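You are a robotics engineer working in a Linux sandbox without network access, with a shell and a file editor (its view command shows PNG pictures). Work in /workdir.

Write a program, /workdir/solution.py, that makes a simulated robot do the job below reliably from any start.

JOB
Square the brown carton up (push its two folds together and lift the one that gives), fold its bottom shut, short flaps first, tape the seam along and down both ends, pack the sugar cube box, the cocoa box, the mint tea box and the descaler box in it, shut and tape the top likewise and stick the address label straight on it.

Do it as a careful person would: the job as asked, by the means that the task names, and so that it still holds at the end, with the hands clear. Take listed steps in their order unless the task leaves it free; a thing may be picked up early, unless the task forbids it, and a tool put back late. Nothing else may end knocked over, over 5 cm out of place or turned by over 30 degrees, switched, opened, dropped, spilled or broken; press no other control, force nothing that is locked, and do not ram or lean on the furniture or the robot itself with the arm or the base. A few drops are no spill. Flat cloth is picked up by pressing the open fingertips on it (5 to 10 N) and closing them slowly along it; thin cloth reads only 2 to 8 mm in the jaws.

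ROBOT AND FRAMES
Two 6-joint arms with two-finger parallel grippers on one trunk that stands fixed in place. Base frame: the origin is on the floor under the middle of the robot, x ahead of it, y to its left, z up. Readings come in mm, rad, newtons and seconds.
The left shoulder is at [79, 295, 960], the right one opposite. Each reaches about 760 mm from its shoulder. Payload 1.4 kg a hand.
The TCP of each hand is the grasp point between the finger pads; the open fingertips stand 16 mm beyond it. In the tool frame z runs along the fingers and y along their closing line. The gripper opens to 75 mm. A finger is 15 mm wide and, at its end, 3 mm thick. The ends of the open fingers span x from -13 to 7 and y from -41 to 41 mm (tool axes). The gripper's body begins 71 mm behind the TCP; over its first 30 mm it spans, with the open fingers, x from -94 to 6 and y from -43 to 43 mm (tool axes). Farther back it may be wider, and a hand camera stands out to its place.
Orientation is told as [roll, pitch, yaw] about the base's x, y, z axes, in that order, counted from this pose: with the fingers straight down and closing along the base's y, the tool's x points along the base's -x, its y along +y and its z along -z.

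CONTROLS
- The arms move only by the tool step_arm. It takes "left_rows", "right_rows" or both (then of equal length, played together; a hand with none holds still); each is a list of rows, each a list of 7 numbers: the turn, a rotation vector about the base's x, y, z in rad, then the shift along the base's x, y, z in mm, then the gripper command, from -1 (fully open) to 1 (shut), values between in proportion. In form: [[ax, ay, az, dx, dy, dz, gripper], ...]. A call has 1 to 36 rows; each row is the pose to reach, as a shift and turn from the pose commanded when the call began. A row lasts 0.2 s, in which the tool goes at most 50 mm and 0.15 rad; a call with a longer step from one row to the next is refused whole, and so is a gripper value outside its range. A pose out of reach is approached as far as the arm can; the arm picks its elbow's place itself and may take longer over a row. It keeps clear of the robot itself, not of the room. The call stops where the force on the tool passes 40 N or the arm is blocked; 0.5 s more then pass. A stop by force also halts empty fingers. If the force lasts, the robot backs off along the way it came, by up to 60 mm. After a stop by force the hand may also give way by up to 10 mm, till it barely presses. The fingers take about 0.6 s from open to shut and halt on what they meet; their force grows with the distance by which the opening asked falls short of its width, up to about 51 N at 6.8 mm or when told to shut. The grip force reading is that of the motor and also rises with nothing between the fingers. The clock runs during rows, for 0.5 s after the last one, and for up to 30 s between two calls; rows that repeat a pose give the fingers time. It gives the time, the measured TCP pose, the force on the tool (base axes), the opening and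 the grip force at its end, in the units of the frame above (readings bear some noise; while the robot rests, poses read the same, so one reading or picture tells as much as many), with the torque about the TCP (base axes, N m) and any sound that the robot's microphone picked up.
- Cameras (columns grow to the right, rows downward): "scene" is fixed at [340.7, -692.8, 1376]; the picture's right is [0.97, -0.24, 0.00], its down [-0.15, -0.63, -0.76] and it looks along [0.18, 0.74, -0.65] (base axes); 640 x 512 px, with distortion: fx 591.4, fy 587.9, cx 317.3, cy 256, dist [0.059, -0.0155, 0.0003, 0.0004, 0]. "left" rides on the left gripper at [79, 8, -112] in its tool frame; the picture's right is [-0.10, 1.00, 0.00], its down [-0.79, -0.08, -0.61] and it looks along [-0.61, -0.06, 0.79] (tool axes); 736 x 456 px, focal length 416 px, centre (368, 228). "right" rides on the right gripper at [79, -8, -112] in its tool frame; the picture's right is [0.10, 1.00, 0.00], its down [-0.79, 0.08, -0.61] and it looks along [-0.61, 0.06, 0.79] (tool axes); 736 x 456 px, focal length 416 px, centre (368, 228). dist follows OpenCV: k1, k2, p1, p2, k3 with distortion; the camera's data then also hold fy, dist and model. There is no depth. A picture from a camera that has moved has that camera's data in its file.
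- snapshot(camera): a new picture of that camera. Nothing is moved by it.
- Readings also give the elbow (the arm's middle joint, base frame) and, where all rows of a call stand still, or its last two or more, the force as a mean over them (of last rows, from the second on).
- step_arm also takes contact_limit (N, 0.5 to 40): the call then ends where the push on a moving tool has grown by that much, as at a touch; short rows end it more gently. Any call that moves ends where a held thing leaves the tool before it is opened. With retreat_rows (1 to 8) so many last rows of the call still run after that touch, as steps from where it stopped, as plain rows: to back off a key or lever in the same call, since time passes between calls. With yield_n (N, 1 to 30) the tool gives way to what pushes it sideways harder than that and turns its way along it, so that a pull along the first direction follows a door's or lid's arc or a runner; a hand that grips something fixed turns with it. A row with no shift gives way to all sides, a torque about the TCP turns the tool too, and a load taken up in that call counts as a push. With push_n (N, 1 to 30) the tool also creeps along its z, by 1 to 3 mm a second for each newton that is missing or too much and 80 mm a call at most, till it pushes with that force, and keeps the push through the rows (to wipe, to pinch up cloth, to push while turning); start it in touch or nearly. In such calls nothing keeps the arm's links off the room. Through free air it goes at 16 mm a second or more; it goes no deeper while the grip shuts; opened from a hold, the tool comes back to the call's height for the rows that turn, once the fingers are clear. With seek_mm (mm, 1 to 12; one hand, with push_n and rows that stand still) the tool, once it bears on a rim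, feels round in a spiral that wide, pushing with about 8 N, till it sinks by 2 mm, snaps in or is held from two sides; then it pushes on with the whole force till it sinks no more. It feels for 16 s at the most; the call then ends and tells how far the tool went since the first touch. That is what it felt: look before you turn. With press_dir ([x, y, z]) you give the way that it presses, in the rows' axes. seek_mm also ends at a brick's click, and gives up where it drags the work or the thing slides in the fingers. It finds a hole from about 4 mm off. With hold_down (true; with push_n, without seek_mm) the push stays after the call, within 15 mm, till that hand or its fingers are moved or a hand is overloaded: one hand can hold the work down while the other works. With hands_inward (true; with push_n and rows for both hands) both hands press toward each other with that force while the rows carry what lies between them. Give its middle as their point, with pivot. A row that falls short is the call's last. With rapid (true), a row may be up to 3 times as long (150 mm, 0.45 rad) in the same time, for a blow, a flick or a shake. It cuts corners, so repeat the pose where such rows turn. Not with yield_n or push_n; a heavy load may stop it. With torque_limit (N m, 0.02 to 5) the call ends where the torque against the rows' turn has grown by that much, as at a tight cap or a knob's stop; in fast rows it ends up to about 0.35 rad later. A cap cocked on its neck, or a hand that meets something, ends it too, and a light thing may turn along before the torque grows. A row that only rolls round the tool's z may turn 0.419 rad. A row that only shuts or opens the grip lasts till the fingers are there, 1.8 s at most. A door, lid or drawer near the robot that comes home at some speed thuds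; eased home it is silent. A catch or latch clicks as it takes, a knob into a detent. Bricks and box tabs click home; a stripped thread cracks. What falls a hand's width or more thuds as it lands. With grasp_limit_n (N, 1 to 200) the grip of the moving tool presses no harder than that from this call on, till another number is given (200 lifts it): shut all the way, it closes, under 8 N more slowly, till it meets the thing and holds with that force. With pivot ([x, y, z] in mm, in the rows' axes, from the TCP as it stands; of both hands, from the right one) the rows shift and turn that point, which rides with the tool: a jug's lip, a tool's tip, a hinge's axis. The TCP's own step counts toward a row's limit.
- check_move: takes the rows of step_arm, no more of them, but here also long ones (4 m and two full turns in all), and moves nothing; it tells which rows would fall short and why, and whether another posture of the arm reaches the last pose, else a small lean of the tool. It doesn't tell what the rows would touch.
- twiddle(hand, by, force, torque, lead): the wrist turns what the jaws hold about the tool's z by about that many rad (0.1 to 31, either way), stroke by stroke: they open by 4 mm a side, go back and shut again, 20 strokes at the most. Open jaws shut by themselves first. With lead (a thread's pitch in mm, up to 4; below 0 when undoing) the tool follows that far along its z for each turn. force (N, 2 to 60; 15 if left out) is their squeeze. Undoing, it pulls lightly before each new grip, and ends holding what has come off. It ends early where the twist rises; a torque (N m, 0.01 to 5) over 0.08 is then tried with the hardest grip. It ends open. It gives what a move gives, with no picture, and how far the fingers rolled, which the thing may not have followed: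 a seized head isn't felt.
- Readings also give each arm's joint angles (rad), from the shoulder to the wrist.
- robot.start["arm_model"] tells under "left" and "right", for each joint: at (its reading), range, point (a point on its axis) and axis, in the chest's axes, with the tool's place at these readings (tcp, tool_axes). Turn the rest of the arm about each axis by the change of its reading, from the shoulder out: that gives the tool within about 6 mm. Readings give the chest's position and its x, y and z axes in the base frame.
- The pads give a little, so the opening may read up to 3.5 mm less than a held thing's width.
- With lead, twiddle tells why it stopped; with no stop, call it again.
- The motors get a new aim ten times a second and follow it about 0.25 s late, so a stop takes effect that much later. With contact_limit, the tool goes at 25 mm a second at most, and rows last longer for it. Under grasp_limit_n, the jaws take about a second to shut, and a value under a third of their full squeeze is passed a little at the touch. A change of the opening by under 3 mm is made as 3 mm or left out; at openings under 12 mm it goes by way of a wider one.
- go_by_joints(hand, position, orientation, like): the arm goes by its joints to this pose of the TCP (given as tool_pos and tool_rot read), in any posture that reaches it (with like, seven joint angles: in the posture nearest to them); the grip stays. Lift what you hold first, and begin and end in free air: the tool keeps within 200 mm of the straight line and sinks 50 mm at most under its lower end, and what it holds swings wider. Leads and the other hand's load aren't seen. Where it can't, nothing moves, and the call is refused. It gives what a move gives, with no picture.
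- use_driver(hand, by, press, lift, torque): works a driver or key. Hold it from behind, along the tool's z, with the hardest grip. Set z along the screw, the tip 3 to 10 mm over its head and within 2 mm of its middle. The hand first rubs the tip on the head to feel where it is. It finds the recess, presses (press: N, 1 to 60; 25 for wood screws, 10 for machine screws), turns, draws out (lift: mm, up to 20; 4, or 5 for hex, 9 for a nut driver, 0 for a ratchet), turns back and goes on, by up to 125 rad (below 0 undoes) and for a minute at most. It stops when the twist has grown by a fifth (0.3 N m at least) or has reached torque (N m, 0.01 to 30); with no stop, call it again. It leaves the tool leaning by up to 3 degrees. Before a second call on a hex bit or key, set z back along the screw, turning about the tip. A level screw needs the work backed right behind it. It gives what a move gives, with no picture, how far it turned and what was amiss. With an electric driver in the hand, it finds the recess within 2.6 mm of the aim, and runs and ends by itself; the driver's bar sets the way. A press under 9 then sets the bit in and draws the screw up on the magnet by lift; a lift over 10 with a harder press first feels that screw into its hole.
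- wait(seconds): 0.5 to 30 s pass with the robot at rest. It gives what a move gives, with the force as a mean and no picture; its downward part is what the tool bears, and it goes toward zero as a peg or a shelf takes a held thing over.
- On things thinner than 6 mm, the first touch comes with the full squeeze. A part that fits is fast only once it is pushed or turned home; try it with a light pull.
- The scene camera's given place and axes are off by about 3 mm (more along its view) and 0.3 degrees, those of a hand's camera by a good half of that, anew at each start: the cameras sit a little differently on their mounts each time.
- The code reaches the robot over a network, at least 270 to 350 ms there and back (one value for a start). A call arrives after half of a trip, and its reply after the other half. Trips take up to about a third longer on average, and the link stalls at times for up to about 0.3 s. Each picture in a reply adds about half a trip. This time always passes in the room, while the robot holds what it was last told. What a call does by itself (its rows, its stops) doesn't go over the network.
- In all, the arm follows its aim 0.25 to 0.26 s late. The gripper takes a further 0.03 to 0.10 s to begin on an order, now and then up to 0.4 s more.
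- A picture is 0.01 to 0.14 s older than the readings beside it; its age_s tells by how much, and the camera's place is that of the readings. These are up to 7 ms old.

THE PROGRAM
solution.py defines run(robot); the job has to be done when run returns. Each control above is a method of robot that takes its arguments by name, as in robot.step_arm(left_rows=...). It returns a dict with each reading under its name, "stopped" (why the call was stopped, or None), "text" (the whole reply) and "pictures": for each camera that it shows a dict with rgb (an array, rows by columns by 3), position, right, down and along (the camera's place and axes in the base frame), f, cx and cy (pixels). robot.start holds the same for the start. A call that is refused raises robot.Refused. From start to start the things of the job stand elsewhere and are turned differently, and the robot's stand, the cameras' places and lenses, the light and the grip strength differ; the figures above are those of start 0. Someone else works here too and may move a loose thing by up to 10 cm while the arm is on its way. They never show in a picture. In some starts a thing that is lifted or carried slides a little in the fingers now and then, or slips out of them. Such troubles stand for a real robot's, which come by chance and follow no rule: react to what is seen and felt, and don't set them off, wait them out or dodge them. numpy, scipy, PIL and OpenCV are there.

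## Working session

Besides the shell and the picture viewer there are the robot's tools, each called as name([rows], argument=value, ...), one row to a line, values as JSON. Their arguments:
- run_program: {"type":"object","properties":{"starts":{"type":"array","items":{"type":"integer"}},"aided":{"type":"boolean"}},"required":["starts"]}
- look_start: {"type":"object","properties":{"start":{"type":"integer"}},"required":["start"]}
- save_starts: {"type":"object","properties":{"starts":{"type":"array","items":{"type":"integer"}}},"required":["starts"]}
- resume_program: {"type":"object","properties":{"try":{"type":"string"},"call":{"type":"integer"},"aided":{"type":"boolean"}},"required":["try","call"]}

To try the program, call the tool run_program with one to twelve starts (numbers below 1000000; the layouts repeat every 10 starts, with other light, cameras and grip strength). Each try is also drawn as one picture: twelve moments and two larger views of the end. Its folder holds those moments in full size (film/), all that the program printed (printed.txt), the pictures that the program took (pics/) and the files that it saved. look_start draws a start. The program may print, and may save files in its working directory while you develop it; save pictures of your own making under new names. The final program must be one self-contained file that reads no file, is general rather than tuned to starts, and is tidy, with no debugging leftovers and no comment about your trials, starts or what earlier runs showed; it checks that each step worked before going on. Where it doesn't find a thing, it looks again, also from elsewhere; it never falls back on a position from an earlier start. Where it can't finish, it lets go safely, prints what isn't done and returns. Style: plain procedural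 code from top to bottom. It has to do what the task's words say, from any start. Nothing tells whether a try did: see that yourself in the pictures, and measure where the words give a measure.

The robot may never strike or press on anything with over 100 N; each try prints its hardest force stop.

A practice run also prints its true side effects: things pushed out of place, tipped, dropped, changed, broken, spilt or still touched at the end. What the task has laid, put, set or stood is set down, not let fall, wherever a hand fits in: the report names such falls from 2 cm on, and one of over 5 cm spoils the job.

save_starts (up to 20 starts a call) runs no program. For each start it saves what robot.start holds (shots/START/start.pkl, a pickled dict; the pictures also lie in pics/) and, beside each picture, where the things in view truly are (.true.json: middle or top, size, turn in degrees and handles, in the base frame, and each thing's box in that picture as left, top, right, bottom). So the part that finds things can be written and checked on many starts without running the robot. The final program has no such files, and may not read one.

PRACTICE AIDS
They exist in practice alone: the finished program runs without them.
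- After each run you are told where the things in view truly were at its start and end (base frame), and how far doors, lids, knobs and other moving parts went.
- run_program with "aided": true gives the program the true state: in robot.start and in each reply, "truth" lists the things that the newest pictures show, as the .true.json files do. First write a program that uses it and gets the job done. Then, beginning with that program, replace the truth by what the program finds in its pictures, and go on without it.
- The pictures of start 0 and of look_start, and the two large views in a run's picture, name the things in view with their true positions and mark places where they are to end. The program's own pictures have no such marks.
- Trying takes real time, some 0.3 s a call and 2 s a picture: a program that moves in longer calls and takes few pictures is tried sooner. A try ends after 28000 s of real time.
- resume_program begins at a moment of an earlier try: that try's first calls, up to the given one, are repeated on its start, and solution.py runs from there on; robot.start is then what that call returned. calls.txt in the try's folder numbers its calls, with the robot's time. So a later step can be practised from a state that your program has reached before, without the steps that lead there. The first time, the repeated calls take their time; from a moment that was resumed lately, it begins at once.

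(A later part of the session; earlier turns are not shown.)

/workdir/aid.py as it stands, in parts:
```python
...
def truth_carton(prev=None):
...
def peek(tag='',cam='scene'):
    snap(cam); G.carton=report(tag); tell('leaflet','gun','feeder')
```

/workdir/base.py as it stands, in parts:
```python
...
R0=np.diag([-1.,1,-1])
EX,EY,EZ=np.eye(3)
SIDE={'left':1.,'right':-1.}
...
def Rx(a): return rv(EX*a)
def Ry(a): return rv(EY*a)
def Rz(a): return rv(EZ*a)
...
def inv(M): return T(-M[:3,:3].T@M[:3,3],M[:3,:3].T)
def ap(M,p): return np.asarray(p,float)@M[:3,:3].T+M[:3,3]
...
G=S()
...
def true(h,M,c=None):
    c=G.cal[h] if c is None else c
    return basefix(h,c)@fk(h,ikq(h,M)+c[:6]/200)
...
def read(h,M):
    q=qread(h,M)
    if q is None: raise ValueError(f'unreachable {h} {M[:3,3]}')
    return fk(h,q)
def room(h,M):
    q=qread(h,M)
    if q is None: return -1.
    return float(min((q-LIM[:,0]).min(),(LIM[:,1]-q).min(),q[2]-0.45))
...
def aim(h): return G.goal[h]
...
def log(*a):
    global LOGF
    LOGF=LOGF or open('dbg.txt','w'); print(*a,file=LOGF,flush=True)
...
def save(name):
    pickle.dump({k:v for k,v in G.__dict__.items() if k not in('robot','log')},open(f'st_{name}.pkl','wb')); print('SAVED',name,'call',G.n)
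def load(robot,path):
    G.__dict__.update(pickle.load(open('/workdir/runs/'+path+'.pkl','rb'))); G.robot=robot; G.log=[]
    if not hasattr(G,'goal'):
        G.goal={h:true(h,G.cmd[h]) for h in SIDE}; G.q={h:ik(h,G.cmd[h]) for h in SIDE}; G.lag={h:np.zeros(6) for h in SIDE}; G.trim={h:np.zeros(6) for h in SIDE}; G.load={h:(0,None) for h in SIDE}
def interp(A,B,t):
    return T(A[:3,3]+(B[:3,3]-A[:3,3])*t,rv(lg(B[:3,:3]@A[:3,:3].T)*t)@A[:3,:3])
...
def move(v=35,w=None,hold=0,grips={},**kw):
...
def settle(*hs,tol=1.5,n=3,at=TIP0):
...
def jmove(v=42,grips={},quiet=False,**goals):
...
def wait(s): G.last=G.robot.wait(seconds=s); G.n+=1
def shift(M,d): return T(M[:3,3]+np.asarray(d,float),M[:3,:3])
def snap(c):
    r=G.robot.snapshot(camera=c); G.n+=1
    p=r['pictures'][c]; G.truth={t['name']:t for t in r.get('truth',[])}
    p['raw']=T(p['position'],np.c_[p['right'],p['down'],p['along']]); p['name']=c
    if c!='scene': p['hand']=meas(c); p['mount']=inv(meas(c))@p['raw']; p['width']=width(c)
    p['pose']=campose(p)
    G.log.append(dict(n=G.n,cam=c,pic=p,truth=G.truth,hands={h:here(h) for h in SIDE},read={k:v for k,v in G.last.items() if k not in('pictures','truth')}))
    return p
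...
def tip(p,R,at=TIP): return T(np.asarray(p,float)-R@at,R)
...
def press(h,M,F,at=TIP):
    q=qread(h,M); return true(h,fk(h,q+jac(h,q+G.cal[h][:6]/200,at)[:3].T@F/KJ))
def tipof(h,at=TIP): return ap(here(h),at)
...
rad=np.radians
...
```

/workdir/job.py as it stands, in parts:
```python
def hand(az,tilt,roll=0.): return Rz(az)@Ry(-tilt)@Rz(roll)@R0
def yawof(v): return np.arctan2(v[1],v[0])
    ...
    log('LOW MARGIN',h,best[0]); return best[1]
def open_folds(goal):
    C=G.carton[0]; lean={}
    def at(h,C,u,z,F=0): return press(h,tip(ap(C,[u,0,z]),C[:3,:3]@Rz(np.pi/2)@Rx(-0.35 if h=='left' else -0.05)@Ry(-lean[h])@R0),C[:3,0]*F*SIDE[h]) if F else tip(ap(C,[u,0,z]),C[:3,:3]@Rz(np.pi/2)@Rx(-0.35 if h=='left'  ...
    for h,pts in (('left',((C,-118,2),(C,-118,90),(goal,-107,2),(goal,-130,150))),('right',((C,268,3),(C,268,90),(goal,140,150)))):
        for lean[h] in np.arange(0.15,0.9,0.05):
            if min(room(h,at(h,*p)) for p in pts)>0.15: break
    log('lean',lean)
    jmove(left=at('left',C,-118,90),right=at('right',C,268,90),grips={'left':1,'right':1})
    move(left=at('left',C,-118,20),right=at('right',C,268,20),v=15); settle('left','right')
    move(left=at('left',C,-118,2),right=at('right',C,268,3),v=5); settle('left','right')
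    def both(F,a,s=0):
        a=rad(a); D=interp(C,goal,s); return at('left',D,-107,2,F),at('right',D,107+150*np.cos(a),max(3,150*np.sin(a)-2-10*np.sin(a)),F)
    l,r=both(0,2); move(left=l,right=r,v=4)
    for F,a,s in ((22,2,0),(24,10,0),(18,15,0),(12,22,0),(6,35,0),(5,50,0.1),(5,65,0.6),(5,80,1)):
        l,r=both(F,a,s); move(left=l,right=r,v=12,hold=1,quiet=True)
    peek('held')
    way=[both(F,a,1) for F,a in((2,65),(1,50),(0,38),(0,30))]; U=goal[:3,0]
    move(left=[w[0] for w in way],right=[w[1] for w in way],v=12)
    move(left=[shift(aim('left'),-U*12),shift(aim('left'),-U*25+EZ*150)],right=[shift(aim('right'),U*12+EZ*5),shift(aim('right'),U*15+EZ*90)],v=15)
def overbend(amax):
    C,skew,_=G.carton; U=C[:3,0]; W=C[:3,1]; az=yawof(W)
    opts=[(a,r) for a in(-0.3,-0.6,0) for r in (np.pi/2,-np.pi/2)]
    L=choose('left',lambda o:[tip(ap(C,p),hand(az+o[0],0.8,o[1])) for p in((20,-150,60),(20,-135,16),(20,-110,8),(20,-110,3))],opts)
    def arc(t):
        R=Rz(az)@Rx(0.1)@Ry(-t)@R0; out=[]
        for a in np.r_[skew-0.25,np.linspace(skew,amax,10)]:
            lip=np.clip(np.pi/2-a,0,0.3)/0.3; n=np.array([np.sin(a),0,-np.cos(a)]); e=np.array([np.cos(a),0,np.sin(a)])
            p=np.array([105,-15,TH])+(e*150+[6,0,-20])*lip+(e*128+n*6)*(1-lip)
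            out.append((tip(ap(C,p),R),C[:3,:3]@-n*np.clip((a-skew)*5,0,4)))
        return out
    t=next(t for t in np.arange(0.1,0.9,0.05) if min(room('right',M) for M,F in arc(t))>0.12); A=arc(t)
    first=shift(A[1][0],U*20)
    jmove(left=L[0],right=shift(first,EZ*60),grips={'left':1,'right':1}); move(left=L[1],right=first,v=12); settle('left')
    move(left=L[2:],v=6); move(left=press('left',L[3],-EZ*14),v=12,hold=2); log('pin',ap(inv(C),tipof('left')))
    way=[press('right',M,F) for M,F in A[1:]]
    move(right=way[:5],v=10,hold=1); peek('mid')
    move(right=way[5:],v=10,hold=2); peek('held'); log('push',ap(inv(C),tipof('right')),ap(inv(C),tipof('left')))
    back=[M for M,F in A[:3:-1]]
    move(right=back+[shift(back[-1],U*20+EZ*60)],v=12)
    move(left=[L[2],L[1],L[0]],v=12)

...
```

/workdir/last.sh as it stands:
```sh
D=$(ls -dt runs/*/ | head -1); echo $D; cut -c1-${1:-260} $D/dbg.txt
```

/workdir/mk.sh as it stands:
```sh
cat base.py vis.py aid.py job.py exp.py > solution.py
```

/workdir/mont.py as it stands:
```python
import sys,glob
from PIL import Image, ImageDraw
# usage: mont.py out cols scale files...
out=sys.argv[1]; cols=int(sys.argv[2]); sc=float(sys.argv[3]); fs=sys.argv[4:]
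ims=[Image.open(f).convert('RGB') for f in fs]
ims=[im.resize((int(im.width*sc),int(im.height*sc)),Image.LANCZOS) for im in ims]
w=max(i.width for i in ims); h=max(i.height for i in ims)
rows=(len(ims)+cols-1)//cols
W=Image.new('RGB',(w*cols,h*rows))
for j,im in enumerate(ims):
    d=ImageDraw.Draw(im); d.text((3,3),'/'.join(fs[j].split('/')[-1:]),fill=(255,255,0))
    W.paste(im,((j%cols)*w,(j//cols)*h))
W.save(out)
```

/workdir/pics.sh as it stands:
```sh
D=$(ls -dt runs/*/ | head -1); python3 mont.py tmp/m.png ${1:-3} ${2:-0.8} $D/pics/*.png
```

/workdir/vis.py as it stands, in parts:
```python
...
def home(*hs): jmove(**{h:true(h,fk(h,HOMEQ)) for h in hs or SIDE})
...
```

resume_program(try="006_start2", call=48, aided=true)

```text
start 2: the program crashed; ended at 291 s after 112 calls; force stops 1, the hardest at 40 N; side effects: parcel label feed is still touched; picture: runs/021_start2/film.png
truly, at the start (base frame, mm): brown carton middle [455.0, 44.0, 752.0], turned -90.0 degrees; sugar cube box middle [360.0, 244.0, 768.0], turned 0.0 degrees; brown carton inside top [410.0, 44.0, 828.0], turned -90.0 degrees; cocoa box middle [360.0, 344.0, 770.0], turned 0.0 degrees; mint tea box middle [485.0, 244.0, 770.0], turned 0.0 degrees; descaler box middle [485.0, 344.0, 765.0], turned 0.0 degrees; address label middle [614.0, 269.0, 825.0], turned -90.0 degrees; brown carton front bottom flap middle [366.0, 44.0, 752.0], turned to 0.0 degrees (shut 90.0, open 0.0); brown carton left bottom flap middle [370.0, 74.0, 758.0], turned to 0.0 degrees (shut 90.0, open 0.0); brown carton back bottom flap middle [366.0, -106.0, 761.0], turned to 0.0 degrees (shut 90.0, open 0.0); brown carton right bottom flap middle [370.0, -136.0, 754.0], turned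 to -0.0 degrees (shut 90.0, open 0.0); brown carton left wall middle [455.0, 74.0, 758.0], turned to 2.0 degrees (shut 90.0, open 0.0); brown carton back wall middle [455.0, -106.0, 761.0], turned to 178.0 degrees (shut 90.0, open 0.0); brown carton right wall middle [455.0, -136.0, 754.0], turned to 2.0 degrees (shut 90.0, open 0.0); brown carton left top flap middle [540.0, 74.0, 758.0], turned to 0.0 degrees (shut 90.0, open 0.0); brown carton front top flap middle [544.0, 44.0, 752.0], turned to 0.0 degrees (shut 90.0, open 0.0)
truly, at the end (base frame, mm): brown carton middle [481.0, 145.0, 752.0], turned -116.0 degrees; brown carton inside top [441.0, 164.0, 828.0], turned -116.0 degrees; mint tea box middle [508.0, 318.0, 770.0], turned -11.0 degrees; descaler box middle [490.0, 373.0, 765.0], turned -11.0 degrees; address label middle [645.0, 284.0, 825.0], turned -96.0 degrees; brown carton left wall middle [494.0, 172.0, 758.0], turned to 2.0 degrees (shut 90.0, open 0.0); brown carton left bottom flap middle [417.0, 209.0, 759.0], turned to -0.5 degrees (shut 90.0, open 0.0); brown carton front bottom flap middle [401.0, 184.0, 752.0], turned to 0.5 degrees (shut 90.0, open 0.0); brown carton left top flap middle [570.0, 135.0, 759.0], turned to -0.4 degrees (shut 90.0, open 0.0); brown carton right wall middle [403.0, -17.0, 754.0], turned to 2.0 degrees (shut 90.0, open 0.0); brown carton front top flap middle [561.0, 107.0, 752.0], turned to 0.2 degrees (shut 90.0, open 0.0); brown carton right bottom flap middle [326.0, 20.0, 754.0], turned to 0.0 degrees (shut 90.0, open 0.0); brown carton back wall middle [416.0, 10.0, 761.0], turned to 178.0 degrees (shut 90.0, open 0.0); brown carton right top flap middle [479.0, -54.0, 754.0], turned to 0.1 degrees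 (shut 90.0, open 0.0); brown carton back bottom flap middle [336.0, 48.0, 761.0], turned to 0.0 degrees (shut 90.0, open 0.0); brown carton back top flap middle [496.0, -29.0, 761.0], turned to 0.0 degrees (shut 90.0, open 0.0)
truly, parts that move: brown carton front bottom flap turns from 90 (shut) to 0 (open) degrees: 0 at the start, 0 to 0.6 on the way, 0.5 at the end; brown carton left bottom flap turns from 90 (shut) to 0 (open) degrees: 0 at the start, -0.6 to 0 on the way, -0.5 at the end; brown carton back bottom flap turns from 90 (shut) to 0 (open) degrees: 0 at the start, 0 to 0 on the way, 0 at the end; brown carton right bottom flap turns from 90 (shut) to 0 (open) degrees: -0 at the start, -0 to -0 on the way, 0 at the end; brown carton left wall turns from 90 (shut) to 0 (open) degrees: 2 at the start, 2 to 15.5 on the way, 2 at the end; brown carton back wall turns from 90 (shut) to 0 (open) degrees: 178 at the start, 164.5 to 178 on the way, 178 at the end; brown carton right wall turns from 90 (shut) to 0 (open) degrees: 2 at the start, 2 to 15.5 on the way, 2 at the end; brown carton left top flap turns from 90 (shut) to 0 (open) degrees: 0 at the start, -0.7 to 0 on the way, -0.4 at the end
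Traceback (most recent call last):
  File "solution.py", line 486, in run
    move(left=at('left',-120,15,tl),right=at('right',270,15,tr),v=15,quiet=True)
              ~~^^^^^^^^^^^^^^^^^^^
  File "solution.py", line 482, in at
    return press(h,tip(ap(C,[u,0,z]),C[:3,:3]@Rz(np.pi/2)@Rx(tilt)@Ry(-0.15)@R0),C[:3,0]*F*SIDE[h]-EZ*down)
  File "solution.py", line 206, in press
    q=qread(h,M); return true(h,fk(h,q+jac(h,q+G.cal[h][:6]/200,at)[:3].T@F/KJ))
                                             ~^~~~~~~~~~~~~~~~~
TypeError: unsupported operand type(s) for +: 'NoneType' and 'float'
```

```bash
cd /workdir && sh last.sh | grep -v settled
```

```text
runs/021_start2/
#49 t=91.6 L [ 384.7  203.  1000.7] e=[ 1.6 -0.6  0.3] r=[-0.5 -0.2  0.2] F=[-5.9  1.8 -4.4] w=75.0/0.1; R [ 377.6 -191.   998.7] e=[-2.5  2.4 -2.4] r=[0.1 0.4 0.6] F=[-0.4 -1.7 -0.2] w=75.0/0.1; 
TRY -0.35 0 0 1 24 [-105.5    0.5] [256.3   1.1] | [-98.3   2.9] [249.3   4.2] | [-98.3   2.9] [244.   36.3] skew 15.5
  rest 2.0 [ 2.9 -2.8  0.6]
TRY -0.35 1.5 0 1 24 [-107.4    2.3] [254.3   1.7] | [-100.2    4. ] [247.1   5.5] | [-100.3    4.1] [242.4  36.5] skew 15.3
  rest 2.0 [ 0.  -5.8  0.6]
TRY -0.35 3 0 1 24 [-106.5    4. ] [255.5   2.2] | [-99.3   6.5] [248.8   4.8] | [-99.4   6.4] [244.1  35.1] skew 14.5
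  rest 2.0 [ 1.4 -1.5  0.6]
TRY -0.35 4.5 0 1 24 [-104.     8.1] [253.2   2.6] | [ 4.4 52.3] [125.  41.] | [ 4.9 52.2] [120.   65.1] skew 2.0
  rest 2.0 [-46.2   2.3   0.5]
TRY -0.35 1.5 0.35 4 24 [-109.2    5.8] [249.6   7.4] | [-3.  28.6] [148.7  58. ] | [-2.9 28.5] [144.4  83.5] skew 2.0
  rest 2.0 [-36.6   2.7   0.4]
TRY -0.35 1.5 0.35 6 24 [-109.9    4.6] [242.1  12.5] | [ 4.3 12.3] [142.8  76.1] | [ 4.3 12.3] [138.5 101. ] skew 2.0
  rest 2.0 [-6.6 12.2  0.5]
TRY -0.35 1.5 0.35 8 24 [-95.9  10.6] [240.1  17.5] | [-3.7 10.6] [139.   87.6] | [-3.8 10.4] [134.9 112.5] skew 2.0
  rest 2.0 [-21.9  -5.4   0.5]
#141 t=244.3 L [487.7 257.  765.2] e=[ 66.2 113.1 -16.7] r=[ 24.  -16.8  -5.9] F=[ 0.5 -0.6 -0.3] w=0.0/41.1; R [349.7 -91.  772.8] e=[ -93.6 -146.8 -107.2] r=[-35.   24.1  -5.4] F=[-0.3 -1.   1.1] w=0.0/38.9; ['stops so far: 1', 'stopped in row 16 (right hand
#142 t=252.3 L [415.9 139.  779.8] e=[-5.6 -4.9 -2. ] r=[-1.9  2.1  1.9] F=[1.3 0.8 0.8] w=0.0/41.5; R [448.   67.  900.7] e=[ 7.4  9.  -4.2] r=[ 3.1 -0.3 -0.4] F=[-3.3 -2.2  0.8] w=0.0/38.7; ['stops so far: 1']
#143 t=253.6 L [414.8 135.9 780.4] e=[-6.8 -8.  -1.4] r=[-2.8  2.2  1.8] F=[ 3.  -0.4  0.9] w=0.0/40.8; R [451.1  72.3 906.2] e=[10.5 14.3  1.3] r=[ 4.3 -1.2 -0.1] F=[-2.1 -1.6  1. ] w=0.0/38.3; ['stops so far: 1']
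TRY -0.12 1 0.12 1 24 [-100.8   -1. ] [257.9   3.1] | [-101.    -0.7] [269.7   7.6] | [47.5 17.5] [ 68.1 147.3] skew 2.0
#145 t=259.4 L [499.1 233.9 772.5] e=[-11.7 -20.3   6.3] r=[-6.1  3.2  0.9] F=[ 0.3 -1.6  1.4] w=0.0/41.7; R [366.4 -63.7 773.9] e=[12.3 18.1  4.7] r=[ 4.8 -2.4 -0.4] F=[0.6 2.  3.1] w=0.0/38.8; ['stops so far: 1']
#146 t=260.6 L [509.8 253.7 774.6] e=[ -6.1 -11.3   1.4] r=[-4.5  1.5  1.1] F=[-6.1  0.6  1.1] w=0.0/42.0; R [359.7 -74.3 772.8] e=[10.2 17.4 -0.5] r=[ 4.6 -2.1 -0.8] F=[ 2.5  1.8 -0.5] w=0.0/38.4; ['stops so far: 1']
  rest 2.0 [10.5 15.7  1.8]
#148 t=262.8 L [517.  243.5 787.8] e=[-14.5  -6.6   8.3] r=[-3.3  4.1  1.7] F=[-15.6  -0.4   3.7] w=0.0/41.5; R [361.4 -86.7 781.1] e=[10.5 14.8  0.7] r=[ 3.8 -2.3 -0.6] F=[-5.2 -3.7  1.9] w=0.0/38.6; ['stops so far: 1']
#149 t=264.4 L [517.6 241.4 786.4] e=[-12.1  -5.2  21.9] r=[-3.6  3.3  1.6] F=[6.4 3.5 9.8] w=0.0/42.1; R [362.8 -84.6 768.7] e=[10.  13.3  2.4] r=[ 3.4 -2.  -0.6] F=[-2.5 -2.6  2.6] w=0.0/38.9; ['stops so far: 1']
#150 t=265.7 L [518.  241.4 784.4] e=[-11.7  -5.1  20. ] r=[-3.4  3.1  1.5] F=[-3.5  4.1 15.6] w=0.0/41.0; R [362.4 -85.6 768.6] e=[ 9.6 12.4  2.2] r=[ 2.7 -2.2 -0.3] F=[0.4 0.1 2.1] w=0.0/38.7; ['stops so far: 1']
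#151 t=266.9 L [517.4 243.1 783.1] e=[-12.2  -3.5  18.6] r=[-2.   3.   0.5] F=[-12.5   4.8  18.2] w=0.0/41.5; R [360.5 -90.8 768.5] e=[7.7 7.1 2.1] r=[ 1.8 -1.6 -0.3] F=[-0.9  1.2  2. ] w=0.0/38.2; ['stops so far: 1']
#152 t=268.1 L [517.6 242.9 782.9] e=[-12.   -3.7  18.4] r=[-2.   2.9  0.5] F=[-3.   5.3 20.4] w=0.0/41.5; R [360.5 -91.3 768.5] e=[7.7 6.6 2.1] r=[ 1.6 -1.6 -0. ] F=[0.7 2.8 2.8] w=0.0/38.3; ['stops so far: 1']
#153 t=270.5 L [517.3 238.6 782.8] e=[ 2.4 14.3 16.9] r=[ 0.2 -0.5  1.8] F=[-5.5  9.9 17.7] w=0.0/41.6; R [367.3 -81.2 769. ] e=[-4.2 -8.2 -3.5] r=[-1.7  0.9  0.4] F=[-4.4 -3.9  2.6] w=0.0/39.0; ['stops so far: 1']
#154 t=272.4 L [514.4 228.9 788.1] e=[ 98.9 126.9 -25.4] r=[ 20.6 -26.7  -0.2] F=[-0.6 -0.3  0.2] w=0.0/41.4; R [390.7 -49.9 790.5] e=[ -81.2 -141.6 -136.5] r=[-35.   24.   -6.6] F=[-0.1  0.7  0.8] w=0.0/38.6; ['stops so far: 2, the hardest at 40 N', 'stopped 
#155 t=280.4 L [418.3 107.5 810. ] e=[ 2.9  5.4 -3.5] r=[ 0.8 -0.5  0.5] F=[-7.4  1.4  2. ] w=0.0/41.0; R [462.1  84.9 938.9] e=[ -6.   -8.2 -10.5] r=[-2.4  1.8 -0.2] F=[-6.5 -5.4  0.1] w=0.0/38.9; ['stops so far: 2, the hardest at 40 N']
#156 t=281.8 L [413.5 101.1 809.7] e=[-2.  -1.  -3.8] r=[-0.1  0.9  0.5] F=[ 0.  -0.1  1.2] w=0.0/41.9; R [466.   91.7 947.4] e=[-2.2 -1.3 -2. ] r=[-0.5  0.1  0.3] F=[-3.4 -2.6  0. ] w=0.0/38.3; ['stops so far: 2, the hardest at 40 N']
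TRY -0.35 0 0 1 32 [-102.7   18.6] [243.5   3.7] | [-92.4  23.9] [202.5  25.8] | [74.1 50. ] [ 32.9 189.3] skew 2.0
#158 t=288.9 L [485.2 196.8 772. ] e=[-40.8 -42.6   7.5] r=[-6.4  8.6 -3.9] F=[-3.4 -8.   2.8] w=0.0/42.0; R [353.9 -93.5 767.6] e=[-2.1 -1.8 -1.7] r=[-0.6  0.2  0.2] F=[-2.2 -0.2  1.3] w=0.0/38.7; ['stops so far: 2, the hardest at 40 N']
#159 t=290.1 L [483.9 202.1 774.1] e=[-47.7 -48.1   1.6] r=[-5.7  9.8 -5.8] F=[ -4.8 -11.6  -0.5] w=0.0/41.8; R [ 349.2 -103.1  768.8] e=[-1.7 -1.6 -4.5] r=[-0.6  0.6 -0.1] F=[ 3.   2.5 -2. ] w=0.0/38.8; ['stops so far: 2, the hardest at 40 N']
  rest 2.0 [-8.6 -2.4  0.7]
```

```bash
cd /workdir && python3 - <<'E'
import json,glob,pickle,numpy as np
for s in range(10):
    T={}
    for f in glob.glob(f'shots/{s}/pics/*.true.json'):
        d=json.load(open(f)); d=d if isinstance(d,list) else d.get('things',d)
        for t in d: T[t['name']]=t
    o=[]
    for n,t in T.items():
        if 'flap' in n or 'wall' in n or 'inside' in n: continue
        c=t.get('centre',t.get('top')); o.append(f"{n[:9]}({c[0]:.0f},{c[1]:.0f},{t.get('yaw',0):.0f})")
    print(s,' '.join(sorted(o)))
E
ls shots/0 shots/0/pics; ls runs; ls tmp | head -50
```

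```text
0 address l(659,215,-108) brown car(504,-58,-106) cocoa box(410,299,-9) descaler (545,283,-19) mint tea (548,166,-7) sugar cub(401,209,-18)
1 address l(646,282,-89) cocoa box(395,318,11) descaler (549,333,-4) label fee(672,283,-89) mint tea (541,225,28) sugar cub(404,217,-25)
2 address l(614,269,-90) brown car(455,44,-90) cocoa box(360,344,0) descaler (485,344,0) mint tea (485,244,0) sugar cub(360,244,0)
3 address l(599,174,-95) brown car(481,-40,-99) cocoa box(366,270,-18) descaler (480,221,7) label fee(625,172,-95) mint tea (470,143,-1) sugar cub(356,161,-14) teal t-sh(437,493,0)
4 address l(564,169,-90) brown car(405,-56,-90) cocoa box(310,244,0) descaler (435,244,0) mint tea (435,144,0) sugar cub(310,144,0)
5 address l(668,182,-69) brown car(508,-119,-74) cocoa box(412,259,-13) descaler (534,264,-2) kit crate(510,501,0) mint tea (537,156,-15) sugar cub(424,153,20) teal t-sh(488,492,0)
6 address l(618,214,-84) brown car(404,-16,-71) cocoa box(349,292,20) descaler (480,288,-7) mint tea (481,179,-5) sugar cub(374,192,-26)
7 address l(688,152,-100) brown car(528,-33,-98) cocoa box(400,220,-14) descaler (527,240,16) mint tea (521,132,-21) sugar cub(405,127,2)
8 address l(554,250,-87) brown car(417,-5,-76) cocoa box(288,351,13) descaler (415,369,-14) mint tea (460,238,13) sugar cub(326,263,-11)
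9 address l(631,236,-85) brown car(457,-44,-97) cocoa box(351,278,5) descaler (509,302,36) mint tea (507,197,-14) sugar cub(348,178,-21) teal t-sh(438,542,0)
shots/0:
pics
start.pkl

shots/0/pics:
000_left.json
000_left.png
000_left.true.json
000_right.json
000_right.png
000_right.true.json
000_scene.json
000_scene.png
000_scene.true.json
002_start1
003_start0
004_start0
005_start14
005_start2
005_start4
005_start7
006_start2
007_start2
008_start2
009_start2
010_start2
011_start2
012_start2
013_start2
014_start13
014_start2
015_start2
016_start2
017_start1
017_start5
017_start6
017_start8
017_start9
018_start2
019_start2
020_start2
021_start2
cal1.pkl
layouts.pkl
m.png
m2.png
mask_left.png
mask_right.png
scenes0.png
scenes1.png
scenes2.png
```

```bash
cd /workdir && python3 - <<'E'
import re
s=open('job.py').read()
a=s.index('def open_folds'); b=s.index('def overbend')
new='''def open_folds(goal):
    C=G.carton[0]; lean={}; z0={h:0. for h in SIDE}
    def at(h,C,u,z,F=0,down=0):
        M=tip(ap(C,[u,0,z+z0[h]]),C[:3,:3]@Rz(np.pi/2)@Rx(-0.35 if h=='left' else 0)@Ry(-lean[h])@R0)
        return press(h,M,C[:3,0]*F*SIDE[h]-EZ*down) if F or down else M
    for h,pts in (('left',((C,-118,2),(C,-118,90),(goal,-107,2),(goal,-130,150))),('right',((C,268,3),(C,268,90),(goal,140,150)))):
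        for lean[h] in np.arange(0.15,0.9,0.05):
            if min(room(h,at(h,*p)) for p in pts)>0.15: break
    log('lean',lean)
    jmove(left=at('left',C,-118,90),right=at('right',C,268,90),grips={'left':1,'right':1})
    move(left=at('left',C,-118,15),right=at('right',C,268,15),v=15); settle('left','right')
    move(left=at('left',C,-116,0,0,3),right=at('right',C,266,0,0,3),v=5,hold=1)
    for h in SIDE: z0[h]=tipof(h)[2]-750+1.5
    log('table',z0)
    def both(F,a,s=0):
        a=rad(a); D=interp(C,goal,s); return at('left',D,-108,0,F),at('right',D,109+150*np.cos(a),max(0,150*np.sin(a)-8-8*np.sin(a)),F)
    def pos(): log('   tips',*[ap(inv(C),tipof(h))[::2] for h in SIDE])
    l,r=both(3,0); move(left=l,right=r,v=4,quiet=True); pos()
    for F,a,s in ((8,0,0),(24,0,0),(24,14,0),(14,22,0),(6,35,0),(5,50,0.1),(5,65,0.6),(5,80,1)):
        l,r=both(F,a,s); move(left=l,right=r,v=12 if a!=14 else 7,hold=1,quiet=True); pos()
    peek('held')
    way=[both(F,a,1) for F,a in((2,65),(1,50),(0,38),(0,30))]; U=goal[:3,0]
    move(left=[w[0] for w in way],right=[w[1] for w in way],v=12)
    move(left=[shift(aim('left'),-U*12+EZ*3),shift(aim('left'),-U*25+EZ*150)],right=[shift(aim('right'),U*12+EZ*5),shift(aim('right'),U*15+EZ*90)],v=15)
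'''
s=s[:a]+new+s[b:]
s=s.replace("opts=[(a,r) for a in(-0.3,-0.6,0) for r in (np.pi/2,-np.pi/2)]","opts=[(a,r) for a in(-0.6,-0.3,0) for r in (np.pi/2,-np.pi/2)]").replace("hand(az+o[0],0.8,o[1])","hand(az+o[0],0.7,o[1])")
s=s.replace("peek('held'); log('push'","peek('held'); wait(20); peek('held'); log('push'")
open('job.py','w').write(s)
E
cat > exp.py <<'E'
def run(robot):
    load(robot,'006_start2/st_cal'); G.carton=(G.TC,rad(2.2),np.zeros(8))
    home(); open_folds(T([480,-35,750],Rz(-np.pi/2))); peek('rest'); save('open')
    overbend(rad(142)); peek('rest'); save('bent'); wait(20); peek('later')
E
sh mk.sh
```

```text
(no output)
```

resume_program(try="006_start2", call=48, aided=true)

```text
start 2: the program ran to its end; ended at 195 s after 34 calls; force stops 0; side effects: none; picture: runs/022_start2/film.png
truly, at the start (base frame, mm): brown carton middle [455.0, 44.0, 752.0], turned -90.0 degrees; sugar cube box middle [360.0, 244.0, 768.0], turned 0.0 degrees; brown carton inside top [410.0, 44.0, 828.0], turned -90.0 degrees; cocoa box middle [360.0, 344.0, 770.0], turned 0.0 degrees; mint tea box middle [485.0, 244.0, 770.0], turned 0.0 degrees; descaler box middle [485.0, 344.0, 765.0], turned 0.0 degrees; address label middle [614.0, 269.0, 825.0], turned -90.0 degrees; brown carton front bottom flap middle [366.0, 44.0, 752.0], turned to 0.0 degrees (shut 90.0, open 0.0); brown carton left bottom flap middle [370.0, 74.0, 758.0], turned to 0.0 degrees (shut 90.0, open 0.0); brown carton back bottom flap middle [366.0, -106.0, 761.0], turned to 0.0 degrees (shut 90.0, open 0.0); brown carton right bottom flap middle [370.0, -136.0, 754.0], turned to -0.0 degrees (shut 90.0, open 0.0); brown carton left wall middle [455.0,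 74.0, 758.0], turned to 2.0 degrees (shut 90.0, open 0.0); brown carton back wall middle [455.0, -106.0, 761.0], turned to 178.0 degrees (shut 90.0, open 0.0); brown carton right wall middle [455.0, -136.0, 754.0], turned to 2.0 degrees (shut 90.0, open 0.0); brown carton left top flap middle [540.0, 74.0, 758.0], turned to 0.0 degrees (shut 90.0, open 0.0); brown carton front top flap middle [544.0, 44.0, 752.0], turned to 0.0 degrees (shut 90.0, open 0.0)
truly, at the end (base frame, mm): brown carton middle [466.0, -11.0, 752.0], turned -87.0 degrees; brown carton inside top [422.0, -12.0, 828.0], turned -87.0 degrees; mint tea box middle [485.0, 244.0, 770.0], turned 0.0 degrees; descaler box middle [485.0, 344.0, 765.0], turned 0.0 degrees; address label middle [614.0, 269.0, 825.0], turned -90.0 degrees; brown carton front bottom flap middle [377.0, -14.0, 752.0], turned to 0.0 degrees (shut 90.0, open 0.0); brown carton left bottom flap middle [380.0, 16.0, 758.0], turned to 0.4 degrees (shut 90.0, open 0.0); brown carton back bottom flap middle [384.0, -164.0, 761.0], turned to 0.2 degrees (shut 90.0, open 0.0); brown carton left wall middle [465.0, 20.0, 758.0], turned to 2.0 degrees (shut 90.0, open 0.0); brown carton left top flap middle [550.0, 23.0, 758.0], turned to -0.1 degrees (shut 90.0, open 0.0); brown carton right bottom flap middle [389.0, -194.0, 754.0], turned to -0.0 degrees (shut 90.0, open 0.0); brown carton front top flap middle [555.0, -7.0, 752.0], turned to 0.3 degrees (shut 90.0, open 0.0); brown carton back wall middle [473.0, -160.0, 761.0], turned to 178.0 degrees (shut 90.0, open 0.0); brown carton back top flap middle [562.0, -156.0, 761.0], turned to -0.5 degrees (shut 90.0, open 0.0); brown carton right wall middle [474.0, -191.0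, 754.0], turned to 2.0 degrees (shut 90.0, open 0.0); brown carton right top flap middle [559.0, -187.0, 755.0], turned to 0.6 degrees (shut 90.0, open 0.0)
truly, parts that move: brown carton front bottom flap turns from 90 (shut) to 0 (open) degrees: 0 at the start, -0.1 to 0 on the way, 0 at the end; brown carton left bottom flap turns from 90 (shut) to 0 (open) degrees: 0 at the start, 0 to 0.5 on the way, 0.4 at the end; brown carton back bottom flap turns from 90 (shut) to 0 (open) degrees: 0 at the start, 0 to 0.2 on the way, 0.2 at the end; brown carton right bottom flap turns from 90 (shut) to 0 (open) degrees: -0 at the start, -0.1 to -0 on the way, -0 at the end; brown carton left wall turns from 90 (shut) to 0 (open) degrees: 2 at the start, 2 to 2.1 on the way, 2 at the end; brown carton back wall turns from 90 (shut) to 0 (open) degrees: 178 at the start, 177.9 to 178 on the way, 178 at the end; brown carton right wall turns from 90 (shut) to 0 (open) degrees: 2 at the start, 2 to 2.1 on the way, 2 at the end; brown carton left top flap turns from 90 (shut) to 0 (open) degrees: 0 at the start, -0.1 to 0 on the way, -0.1 at the end
SAVED open call 66
SAVED bent call 80
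```

```bash
cd /workdir && sh last.sh 220; cat $(ls -dt runs/*/ | head -1)/printed.txt; sh pics.sh 3 0.7
```

```text
runs/022_start2/
#49 t=91.6 L [ 383.8  202.3 1001.1] e=[ 0.7 -1.3  0.7] r=[-0.6 -0.4  0.2] F=[-0.1  0.8 -0.7] w=75.0/0.1; R [ 377.  -190.8  998.5] e=[-3.   2.5 -2.5] r=[0.1 0.4 0.8] F=[-2.7 -2.2 -1.1] w=75.0/0.1; 
lean {'left': np.float64(0.15), 'right': np.float64(0.15)}
#50 t=93.4 L [449.3 170.7 855.5] e=[-1.4  0.4  1. ] r=[-0.1  0.3 -0.3] F=[-2.2  0.1  2.2] w=0.0/41.7; R [ 449.9 -220.6  855.5] e=[-0.3  0.4  0.2] r=[-0.  -0.1 -0.1] F=[-1.6 -0.2  1.3] w=0.0/38.9; 
#51 t=95.4 L [450.2 168.9 779.9] e=[-0.5 -1.4  0.4] r=[-0.1  0.1 -0.1] F=[-1.   0.2  2.3] w=0.0/41.8; R [ 449.6 -220.8  780.4] e=[-0.7  0.2  0. ] r=[-0.  -0.2 -0.2] F=[ 1.9 -0.1  0.7] w=0.0/38.4; 
   settled 1 ('left', array([-1. , -0.3, -0.2])) ('right', array([-0.8,  0.7, -0.2]))
#53 t=98.7 L [446.9 172.8 764. ] e=[2.  0.1 7.9] r=[-0.2 -0.6  0.2] F=[-1.9  1.4  6.7] w=0.0/41.3; R [ 444.4 -220.2  762.1] e=[-0.5  0.1  4. ] r=[-0.1 -0.2 -0.1] F=[ 1.2 -0.4  5.1] w=0.0/38.5; 
table {'left': np.float64(0.8818327097504834), 'right': np.float64(-1.882999687813708)}
   tips [-108.     4.3] [254.7   0.8]
   tips [-106.    5.] [252.9   1.3]
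   tips [-100.4    6.6] [247.9   1.8]
   tips [-100.3    6.6] [246.4  24. ]
   tips [-105.9    3.3] [245.4  46.7]
   tips [-109.7    0.9] [241.6  71.9]
   tips [-110.4    0.6] [233.8  97.6]
   tips [-95.7   0.1] [237.9 126.1]
   tips [-83.4  -0.4] [242.  141.6]
   TRUE held mid [479.3 -33.9 827. ] u [  2.  -91.8  39.7] w [100.    2.1  -0. ] skew 2 flaps [ 0. -0.  0.  0.  0. -0.  0. -0.] 12 0.7
#64 t=120.2 L [474.   95.  764.3] e=[-0.6 16.7 -1. ] r=[2.7 0.1 0.4] F=[-1.5  3.9  4.4] w=0.0/41.6; R [ 473.6 -275.3  827. ] e=[-1.  -1.4  0.5] r=[-0.1  0.1 -0.1] F=[-1.2  0.2  2.5] w=0.0/38.6; 
#65 t=123.2 L [474.8 104.9 909.7] e=[ 0.2  1.6 -5.7] r=[0.4 0.7 0.1] F=[-2.9 -0.3 -3.2] w=0.0/41.7; R [ 473.5 -288.7  912. ] e=[-1.2  0.2 -4.5] r=[0.  0.6 0.1] F=[-1.7  0.5 -2.1] w=0.0/38.9; 
   TRUE rest mid [482.7 -93.7 756.3] u [   1.7 -100.    -0.1] w [100.    1.7  -0. ] skew 2 flaps [ 0. -0.  0.  0.  0.  1.  0. -0.] 10 0.7
#67 t=126.5 L [321.9 -36.6 820.1] e=[ 0.3  1.6 -2.7] r=[0.3 0.1 0.1] F=[ 5.5 -3.2 -3.7] w=0.0/41.4; R [ 466.8 -301.2  816.3] e=[0.1 0.3 2.1] r=[-0.1 -0.1 -0.2] F=[4.7 0.1 4.1] w=0.0/38.6; 
#68 t=128.5 L [337.2 -36.3 778.6] e=[ 0.7  1.6 -0.2] r=[-0.  0. -0.] F=[-2.7  2.1  3.3] w=0.0/41.7; R [ 467.2 -294.4  811.8] e=[ 0.5  7.1 57.5] r=[ 2.  -0.6  0.1] F=[-0.1 -0.4 26.8] w=0.0/38.6; 
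   settled 1 ('left', array([ 0.2, -0. ,  0.3]))
#70 t=131.8 L [364.8 -42.8 772.9] e=[ 3.2 -5.3  7.1] r=[-1.3 -0.7 -0.1] F=[-1.3  0.   2.9] w=0.0/41.7; 
#71 t=135.5 L [365.7 -48.3 778.3] e=[ 64.  -79.4  83.8] r=[-19.9 -14.9   0.8] F=[-1.2 -0.  15.3] w=0.0/41.8; ['stops so far: 1', 'stopped in row 12 (left hand): the arm was blocked; the commanded pose is now the measured
pin [  31.6 -105.7   16. ]
#72 t=141.1 R [ 468.7 -168.5  955.9] e=[ 2.6  7.7 64.2] r=[ 1.8 -1.3  0. ] F=[-8.3 -2.6 -3.9] w=0.0/38.6; ['stops so far: 1']
   TRUE mid mid [488.9 -91.8 756.3] u [  5.7 -99.8  -0.1] w [99.8  5.7 -0.1] skew 2 flaps [-0. -0.  0.  0.  0.  1. -0. -0.] 12 0.7
#74 t=147.0 R [465.5  -8.6 910. ] e=[ 5.8  8.  66.1] r=[ 2.5 -2.3 -0.3] F=[-0.9 -1.3  0.8] w=0.0/38.3; ['stops so far: 1']
   TRUE held mid [488.9 -91.7 756.3] u [  5.7 -99.8  -0.1] w [99.8  5.7 -0.1] skew 2 flaps [-0. -0.  0.  0.  0.  1. -0. -0.] 11 0.7
   TRUE held mid [488.9 -91.7 756.3] u [  5.7 -99.8  -0.1] w [99.8  5.7 -0.1] skew 2 flaps [-0. -0.  0.  0.  0.  1. -0. -0.] 11 0.7
push [-13.3 -11.9 142.3] [  27.6 -109.1   10.9]
#78 t=170.0 R [462.6 -15.9 912.8] e=[ -3.3 234.9  -8.8] r=[ 2.8 -1.2  0.2] F=[-0.8  0.9 -0.9] w=0.0/38.3; ['right hand out of reach, approached as far as the arm can: row 2 (row 2: joint 4 at its end (1 is at the shoulde
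#79 t=172.6 L [313.4 -28.  808.3] e=[ -8.2  10.2 -14.5] r=[ 3.   2.  -0.1] F=[ 3.1 -3.1 -2.7] w=0.0/41.8; ['stops so far: 1']
   TRUE rest mid [469.5 -85.4 756.3] u [  4.3 -99.9  -0.1] w [99.9  4.3 -0.1] skew 2 flaps [ 0. -0.  0.  0.  0.  1. -0. -0.] 12 0.7
   TRUE later mid [469.5 -85.4 756.3] u [  4.3 -99.9  -0.1] w [99.9  4.3 -0.1] skew 2 flaps [ 0. -0.  0.  0.  0.  1. -0. -0.] 12 0.7
SAVED open call 66
SAVED bent call 80
```

View /workdir/tmp/m.png

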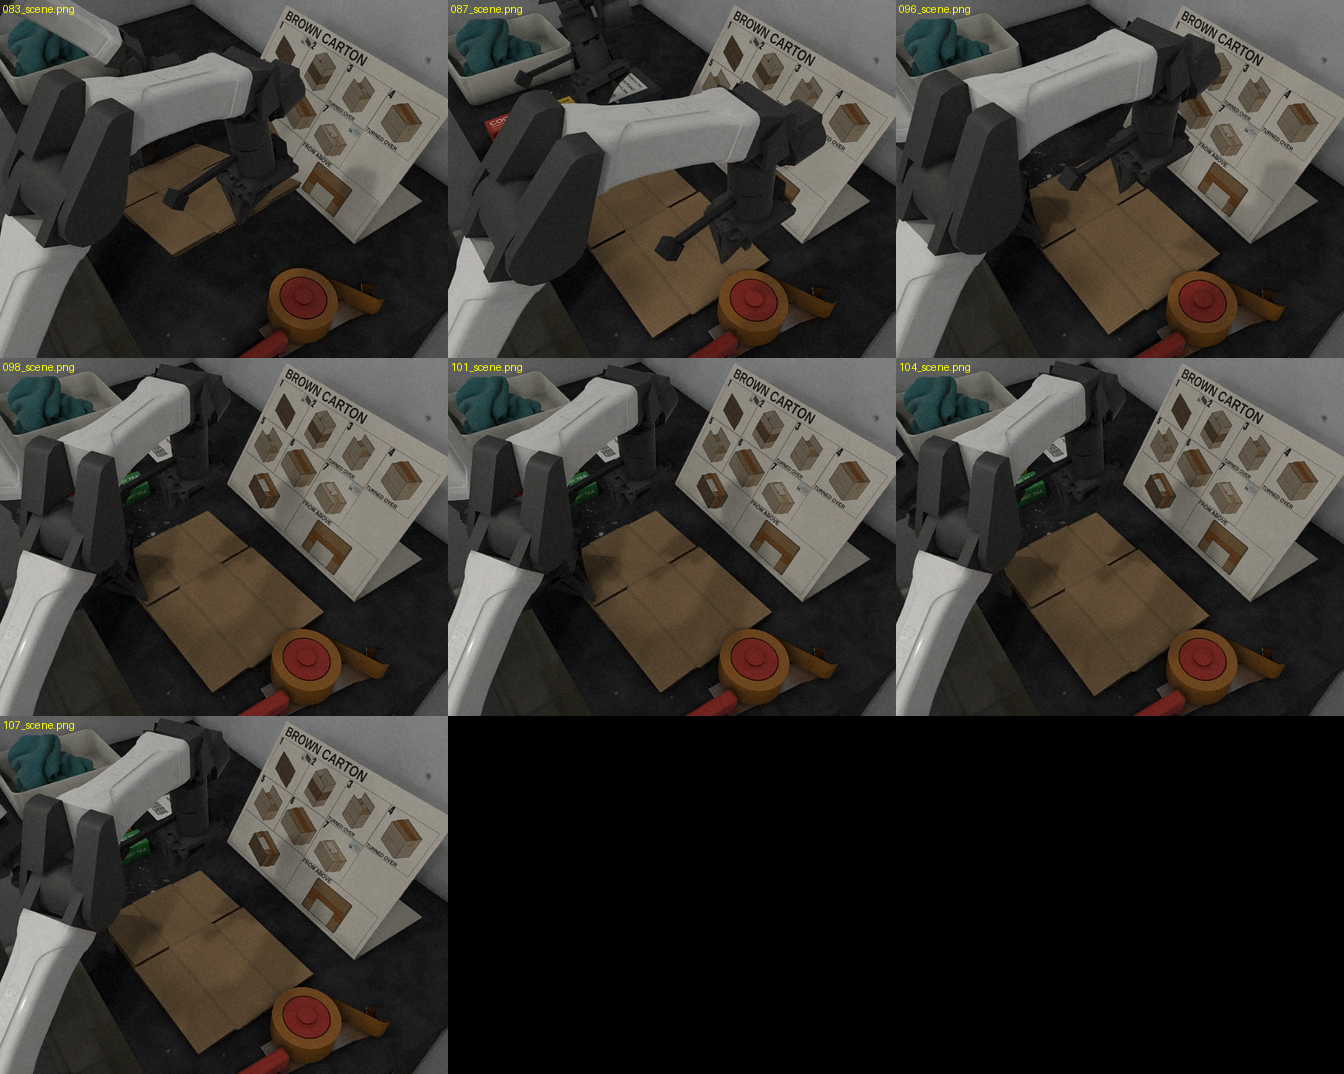

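```bash
cd /workdir && cat > exp.py <<'E'
def run(robot):
    load(robot,'006_start2/st_cal'); G.carton=(G.TC,rad(2.2),np.zeros(8)); C=G.TC
    home()
    def at(h,u,z,v,F=0,down=0):
        s=SIDE[h]; kind,t=v
        if kind=='y': R=Rx(-s*t)@R0; lead=np.array([-3,-3.3*s,16.]); zz=6.5*np.sin(max(t,0))
        else: R=Rx(-s*t)@Rz(s*np.pi/2)@R0; lead=np.array([7,0,16.]); zz=20*np.sin(t)
        return press(h,tip(ap(C,[u,0,z+zz]),C[:3,:3]@Rz(np.pi/2)@R,lead),C[:3,0]*F*s-EZ*down,lead)
    def pos(): return ap(inv(C),tipof('left'))[::2],ap(inv(C),tipof('right'))[::2]
    for vl,vr in [(('y',.45),('y',0)),(('y',.3),('y',0)),(('y',.45),('y',-.15)),(('y',.45),('x',.42)),(('y',.45),('x',.3)),(('x',.16),('x',.42))]:
        log('room',room('left',at('left',-115,0,vl,24)),room('right',at('right',265,0,vr,24)))
        jmove(left=at('left',-115,90,vl),right=at('right',265,90,vr),grips={'left':1,'right':1},quiet=True)
        for F in (10,16,24):
            move(left=at('left',-115,12,vl),right=at('right',265,12,vr),v=15,quiet=True); settle('left','right')
            move(left=at('left',-112,0,vl,0,3),right=at('right',262,0,vr,0,3),v=4,quiet=True); o=pos()
            move(left=at('left',-105,0,vl,7,3),right=at('right',255,0,vr,7,3),v=6,quiet=True); a=pos()
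            if a[1][0]-a[0][0]<345: log('SLIP',*o,*a); break
            move(left=at('left',-105,0,vl,F,3),right=at('right',255,0,vr,F,1),v=12,hold=1,quiet=True); b=pos()
            move(left=at('left',-105,0,vl,F,3),right=at('right',251,30,vr,F),v=6,hold=1,quiet=True); c=pos()
            snap('scene'); sk=np.degrees(truth_carton()[0][1]).round(1); log('TRY',vl,vr,F,*o,'|',*a,'|',*b,'|',*c,'skew',sk)
            move(left=at('left',-105,0,vl,0),right=at('right',255,3,vr,0),v=10,quiet=True)
            move(left=at('left',-117,8,vl),right=at('right',267,8,vr),v=10,quiet=True)
            snap('scene'); (D,s,f),n,e=truth_carton()
            C=T([D[0,3],D[1,3],750],Rz(yawof(D[:3,0])))
            if sk>8: break
        move(left=at('left',-117,90,vl),right=at('right',267,90,vr),v=20,quiet=True)
E
sh mk.sh
```

```text
(no output)
```

resume_program(try="006_start2", call=48, aided=true)

```text
start 2: the program ran to its end; ended at 274 s after 112 calls; force stops 0; side effects: none; picture: runs/023_start2/film.png
truly, at the start (base frame, mm): brown carton middle [455.0, 44.0, 752.0], turned -90.0 degrees; sugar cube box middle [360.0, 244.0, 768.0], turned 0.0 degrees; brown carton inside top [410.0, 44.0, 828.0], turned -90.0 degrees; cocoa box middle [360.0, 344.0, 770.0], turned 0.0 degrees; mint tea box middle [485.0, 244.0, 770.0], turned 0.0 degrees; descaler box middle [485.0, 344.0, 765.0], turned 0.0 degrees; address label middle [614.0, 269.0, 825.0], turned -90.0 degrees; brown carton front bottom flap middle [366.0, 44.0, 752.0], turned to 0.0 degrees (shut 90.0, open 0.0); brown carton left bottom flap middle [370.0, 74.0, 758.0], turned to 0.0 degrees (shut 90.0, open 0.0); brown carton back bottom flap middle [366.0, -106.0, 761.0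], turned to 0.0 degrees (shut 90.0, open 0.0); brown carton right bottom flap middle [370.0, -136.0, 754.0], turned to -0.0 degrees (shut 90.0, open 0.0); brown carton left wall middle [455.0, 74.0, 758.0], turned to 2.0 degrees (shut 90.0, open 0.0); brown carton back wall middle [455.0, -106.0, 761.0], turned to 178.0 degrees (shut 90.0, open 0.0); brown carton right wall middle [455.0, -136.0, 754.0], turned to 2.0 degrees (shut 90.0, open 0.0); brown carton left top flap middle [540.0, 74.0, 758.0], turned to 0.0 degrees (shut 90.0, open 0.0); brown carton front top flap middle [544.0, 44.0, 752.0], turned to 0.0 degrees (shut 90.0, open 0.0)
truly, at the end (base frame, mm): brown carton middle [448.0, 24.0, 752.0], turned -91.0 degrees; sugar cube box middle [360.0, 244.0, 768.0], turned 0.0 degrees; brown carton inside top [404.0, 25.0, 828.0], turned -91.0 degrees; cocoa box middle [360.0, 344.0, 770.0], turned 0.0 degrees; mint tea box middle [485.0, 244.0, 770.0], turned 0.0 degrees; descaler box middle [485.0, 344.0, 765.0], turned 0.0 degrees; address label middle [614.0, 269.0, 825.0], turned -90.0 degrees; brown carton right wall middle [444.0, -157.0, 755.0], turned to 2.2 degrees (shut 90.0, open 0.0); red tape gun middle [495.0, -308.0, 779.0], turned -3.0 degrees; brown carton back wall middle [445.0, -126.0, 761.0], turned to 177.8 degrees (shut 90.0, open 0.0); brown carton left wall middle [449.0, 54.0, 759.0], turned to 2.2 degrees (shut 90.0, open 0.0); brown carton right bottom flap middle [359.0, -155.0, 755.0], turned to 0.0 degrees (shut 90.0, open 0.0); brown carton back top flap middle [534.0, -128.0, 761.0], turned to 0.3 degrees (shut 90.0, open 0.0); brown carton back bottom flap middle [356.0, -124.0, 761.0], turned to 0.3 degrees (shut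 90.0, open 0.0); brown carton left bottom flap middle [364.0, 56.0, 758.0], turned to 0.1 degrees (shut 90.0, open 0.0); brown carton left top flap middle [534.0, 52.0, 758.0], turned to 0.1 degrees (shut 90.0, open 0.0)
truly, parts that move: brown carton front bottom flap turns from 90 (shut) to 0 (open) degrees: 0 at the start, 0 to 0.1 on the way, 0.1 at the end; brown carton left bottom flap turns from 90 (shut) to 0 (open) degrees: 0 at the start, 0 to 0.1 on the way, 0.1 at the end; brown carton back bottom flap turns from 90 (shut) to 0 (open) degrees: 0 at the start, 0 to 0.3 on the way, 0.3 at the end; brown carton right bottom flap turns from 90 (shut) to 0 (open) degrees: -0 at the start, -0.1 to -0 on the way, 0 at the end; brown carton left wall turns from 90 (shut) to 0 (open) degrees: 2 at the start, 2 to 18.9 on the way, 2.2 at the end; brown carton back wall turns from 90 (shut) to 0 (open) degrees: 178 at the start, 161.1 to 178 on the way, 177.8 at the end; brown carton right wall turns from 90 (shut) to 0 (open) degrees: 2 at the start, 2 to 18.9 on the way, 2.2 at the end; brown carton left top flap turns from 90 (shut) to 0 (open) degrees: 0 at the start, 0 to 0.1 on the way, 0.1 at the end
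```

```bash
cd /workdir && sh last.sh | grep -v settled
```

```text
runs/023_start2/
#49 t=91.6 L [ 383.8  202.3 1001.1] e=[ 0.7 -1.3  0.7] r=[-0.6 -0.4  0.2] F=[-0.1  0.8 -0.7] w=75.0/0.1; R [ 377.  -190.8  998.5] e=[-3.   2.5 -2.5] r=[0.1 0.4 0.8] F=[-2.7 -2.2 -1.1] w=75.0/0.1; 
room 0.6926049209784158 0.7254928570737996
TRY ('y', 0.45) ('y', 0) 10 [-120.5   -1.6] [267.6  -4.3] | [-104.2    1.4] [255.9  -4.1] | [-103.4    1.9] [255.   -3.3] | [-103.8    1.7] [252.5  26.2] skew 2.0
TRY ('y', 0.45) ('y', 0) 16 [-119.7   -1.5] [266.2  -3.4] | [-107.7    0. ] [252.2  -3.7] | [-105.1    1.9] [248.5  -1.1] | [-106.1    1.5] [244.8  34.1] skew 2.0
TRY ('y', 0.45) ('y', 0) 24 [-119.1   -1.3] [266.9  -4.4] | [-104.8    1.8] [255.  -4.] | [-99.3   3.8] [249.1  -3. ] | [-99.9   3.6] [245.4  32.2] skew 2.0
room 0.8199149079153011 0.7460498075985867
TRY ('y', 0.3) ('y', 0) 10 [-119.8   -1.7] [266.9  -4.5] | [-105.1   -0.2] [254.7  -4.3] | [-104.4   -0. ] [253.6  -3.3] | [-104.8   -0. ] [251.1  28.1] skew 2.0
TRY ('y', 0.3) ('y', 0) 16 [-118.1   -1.7] [267.   -4.3] | [-106.6   -0.2] [253.4  -3.6] | [-103.2    1.7] [250.1  -2.5] | [-103.4    1.7] [247.3  31.4] skew 2.0
TRY ('y', 0.3) ('y', 0) 24 [-118.    -1.8] [266.6  -4.1] | [-106.4   -0.3] [253.3  -3.7] | [-100.5    1.7] [248.1  -1.3] | [-100.6    1.7] [240.2  40.1] skew 18.9
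room 0.6913809549449375 0.7375601319067481
TRY ('y', 0.45) ('y', -0.15) 10 [-119.4   -1.6] [265.   -4.3] | [-108.5   -0.4] [254.3  -4.3] | [-107.9    0. ] [253.5  -3.4] | [-107.9    0. ] [247.9  27.4] skew 16.3
room 0.6906182909960243 0.6376821974288003
SLIP [-119.    -1.8] [275.   18.7] [-82.1   5.3] [260.4  21.7]
room 0.6906182909960243 0.5854141672384385
SLIP [-119.9   -1.6] [274.8   3.7] [-83.6   6.3] [239.    8.2]
room 0.361732246651433 0.6376821974288003
SLIP [-124.7    0.8] [274.   13.2] [-85.8   6.4] [258.4  16.9]
```

```bash
cd /workdir && sed -i "s/for vl,vr in \[.*/for vl,vr in [(('y',a),('y',b)) for b in(-.15,-.3) for a in(.15,.3,.45,.6)]:/; s/for F in (10,16,24)/for F in (7,11,18)/" exp.py && sh mk.sh
```

```text
(no output)
```

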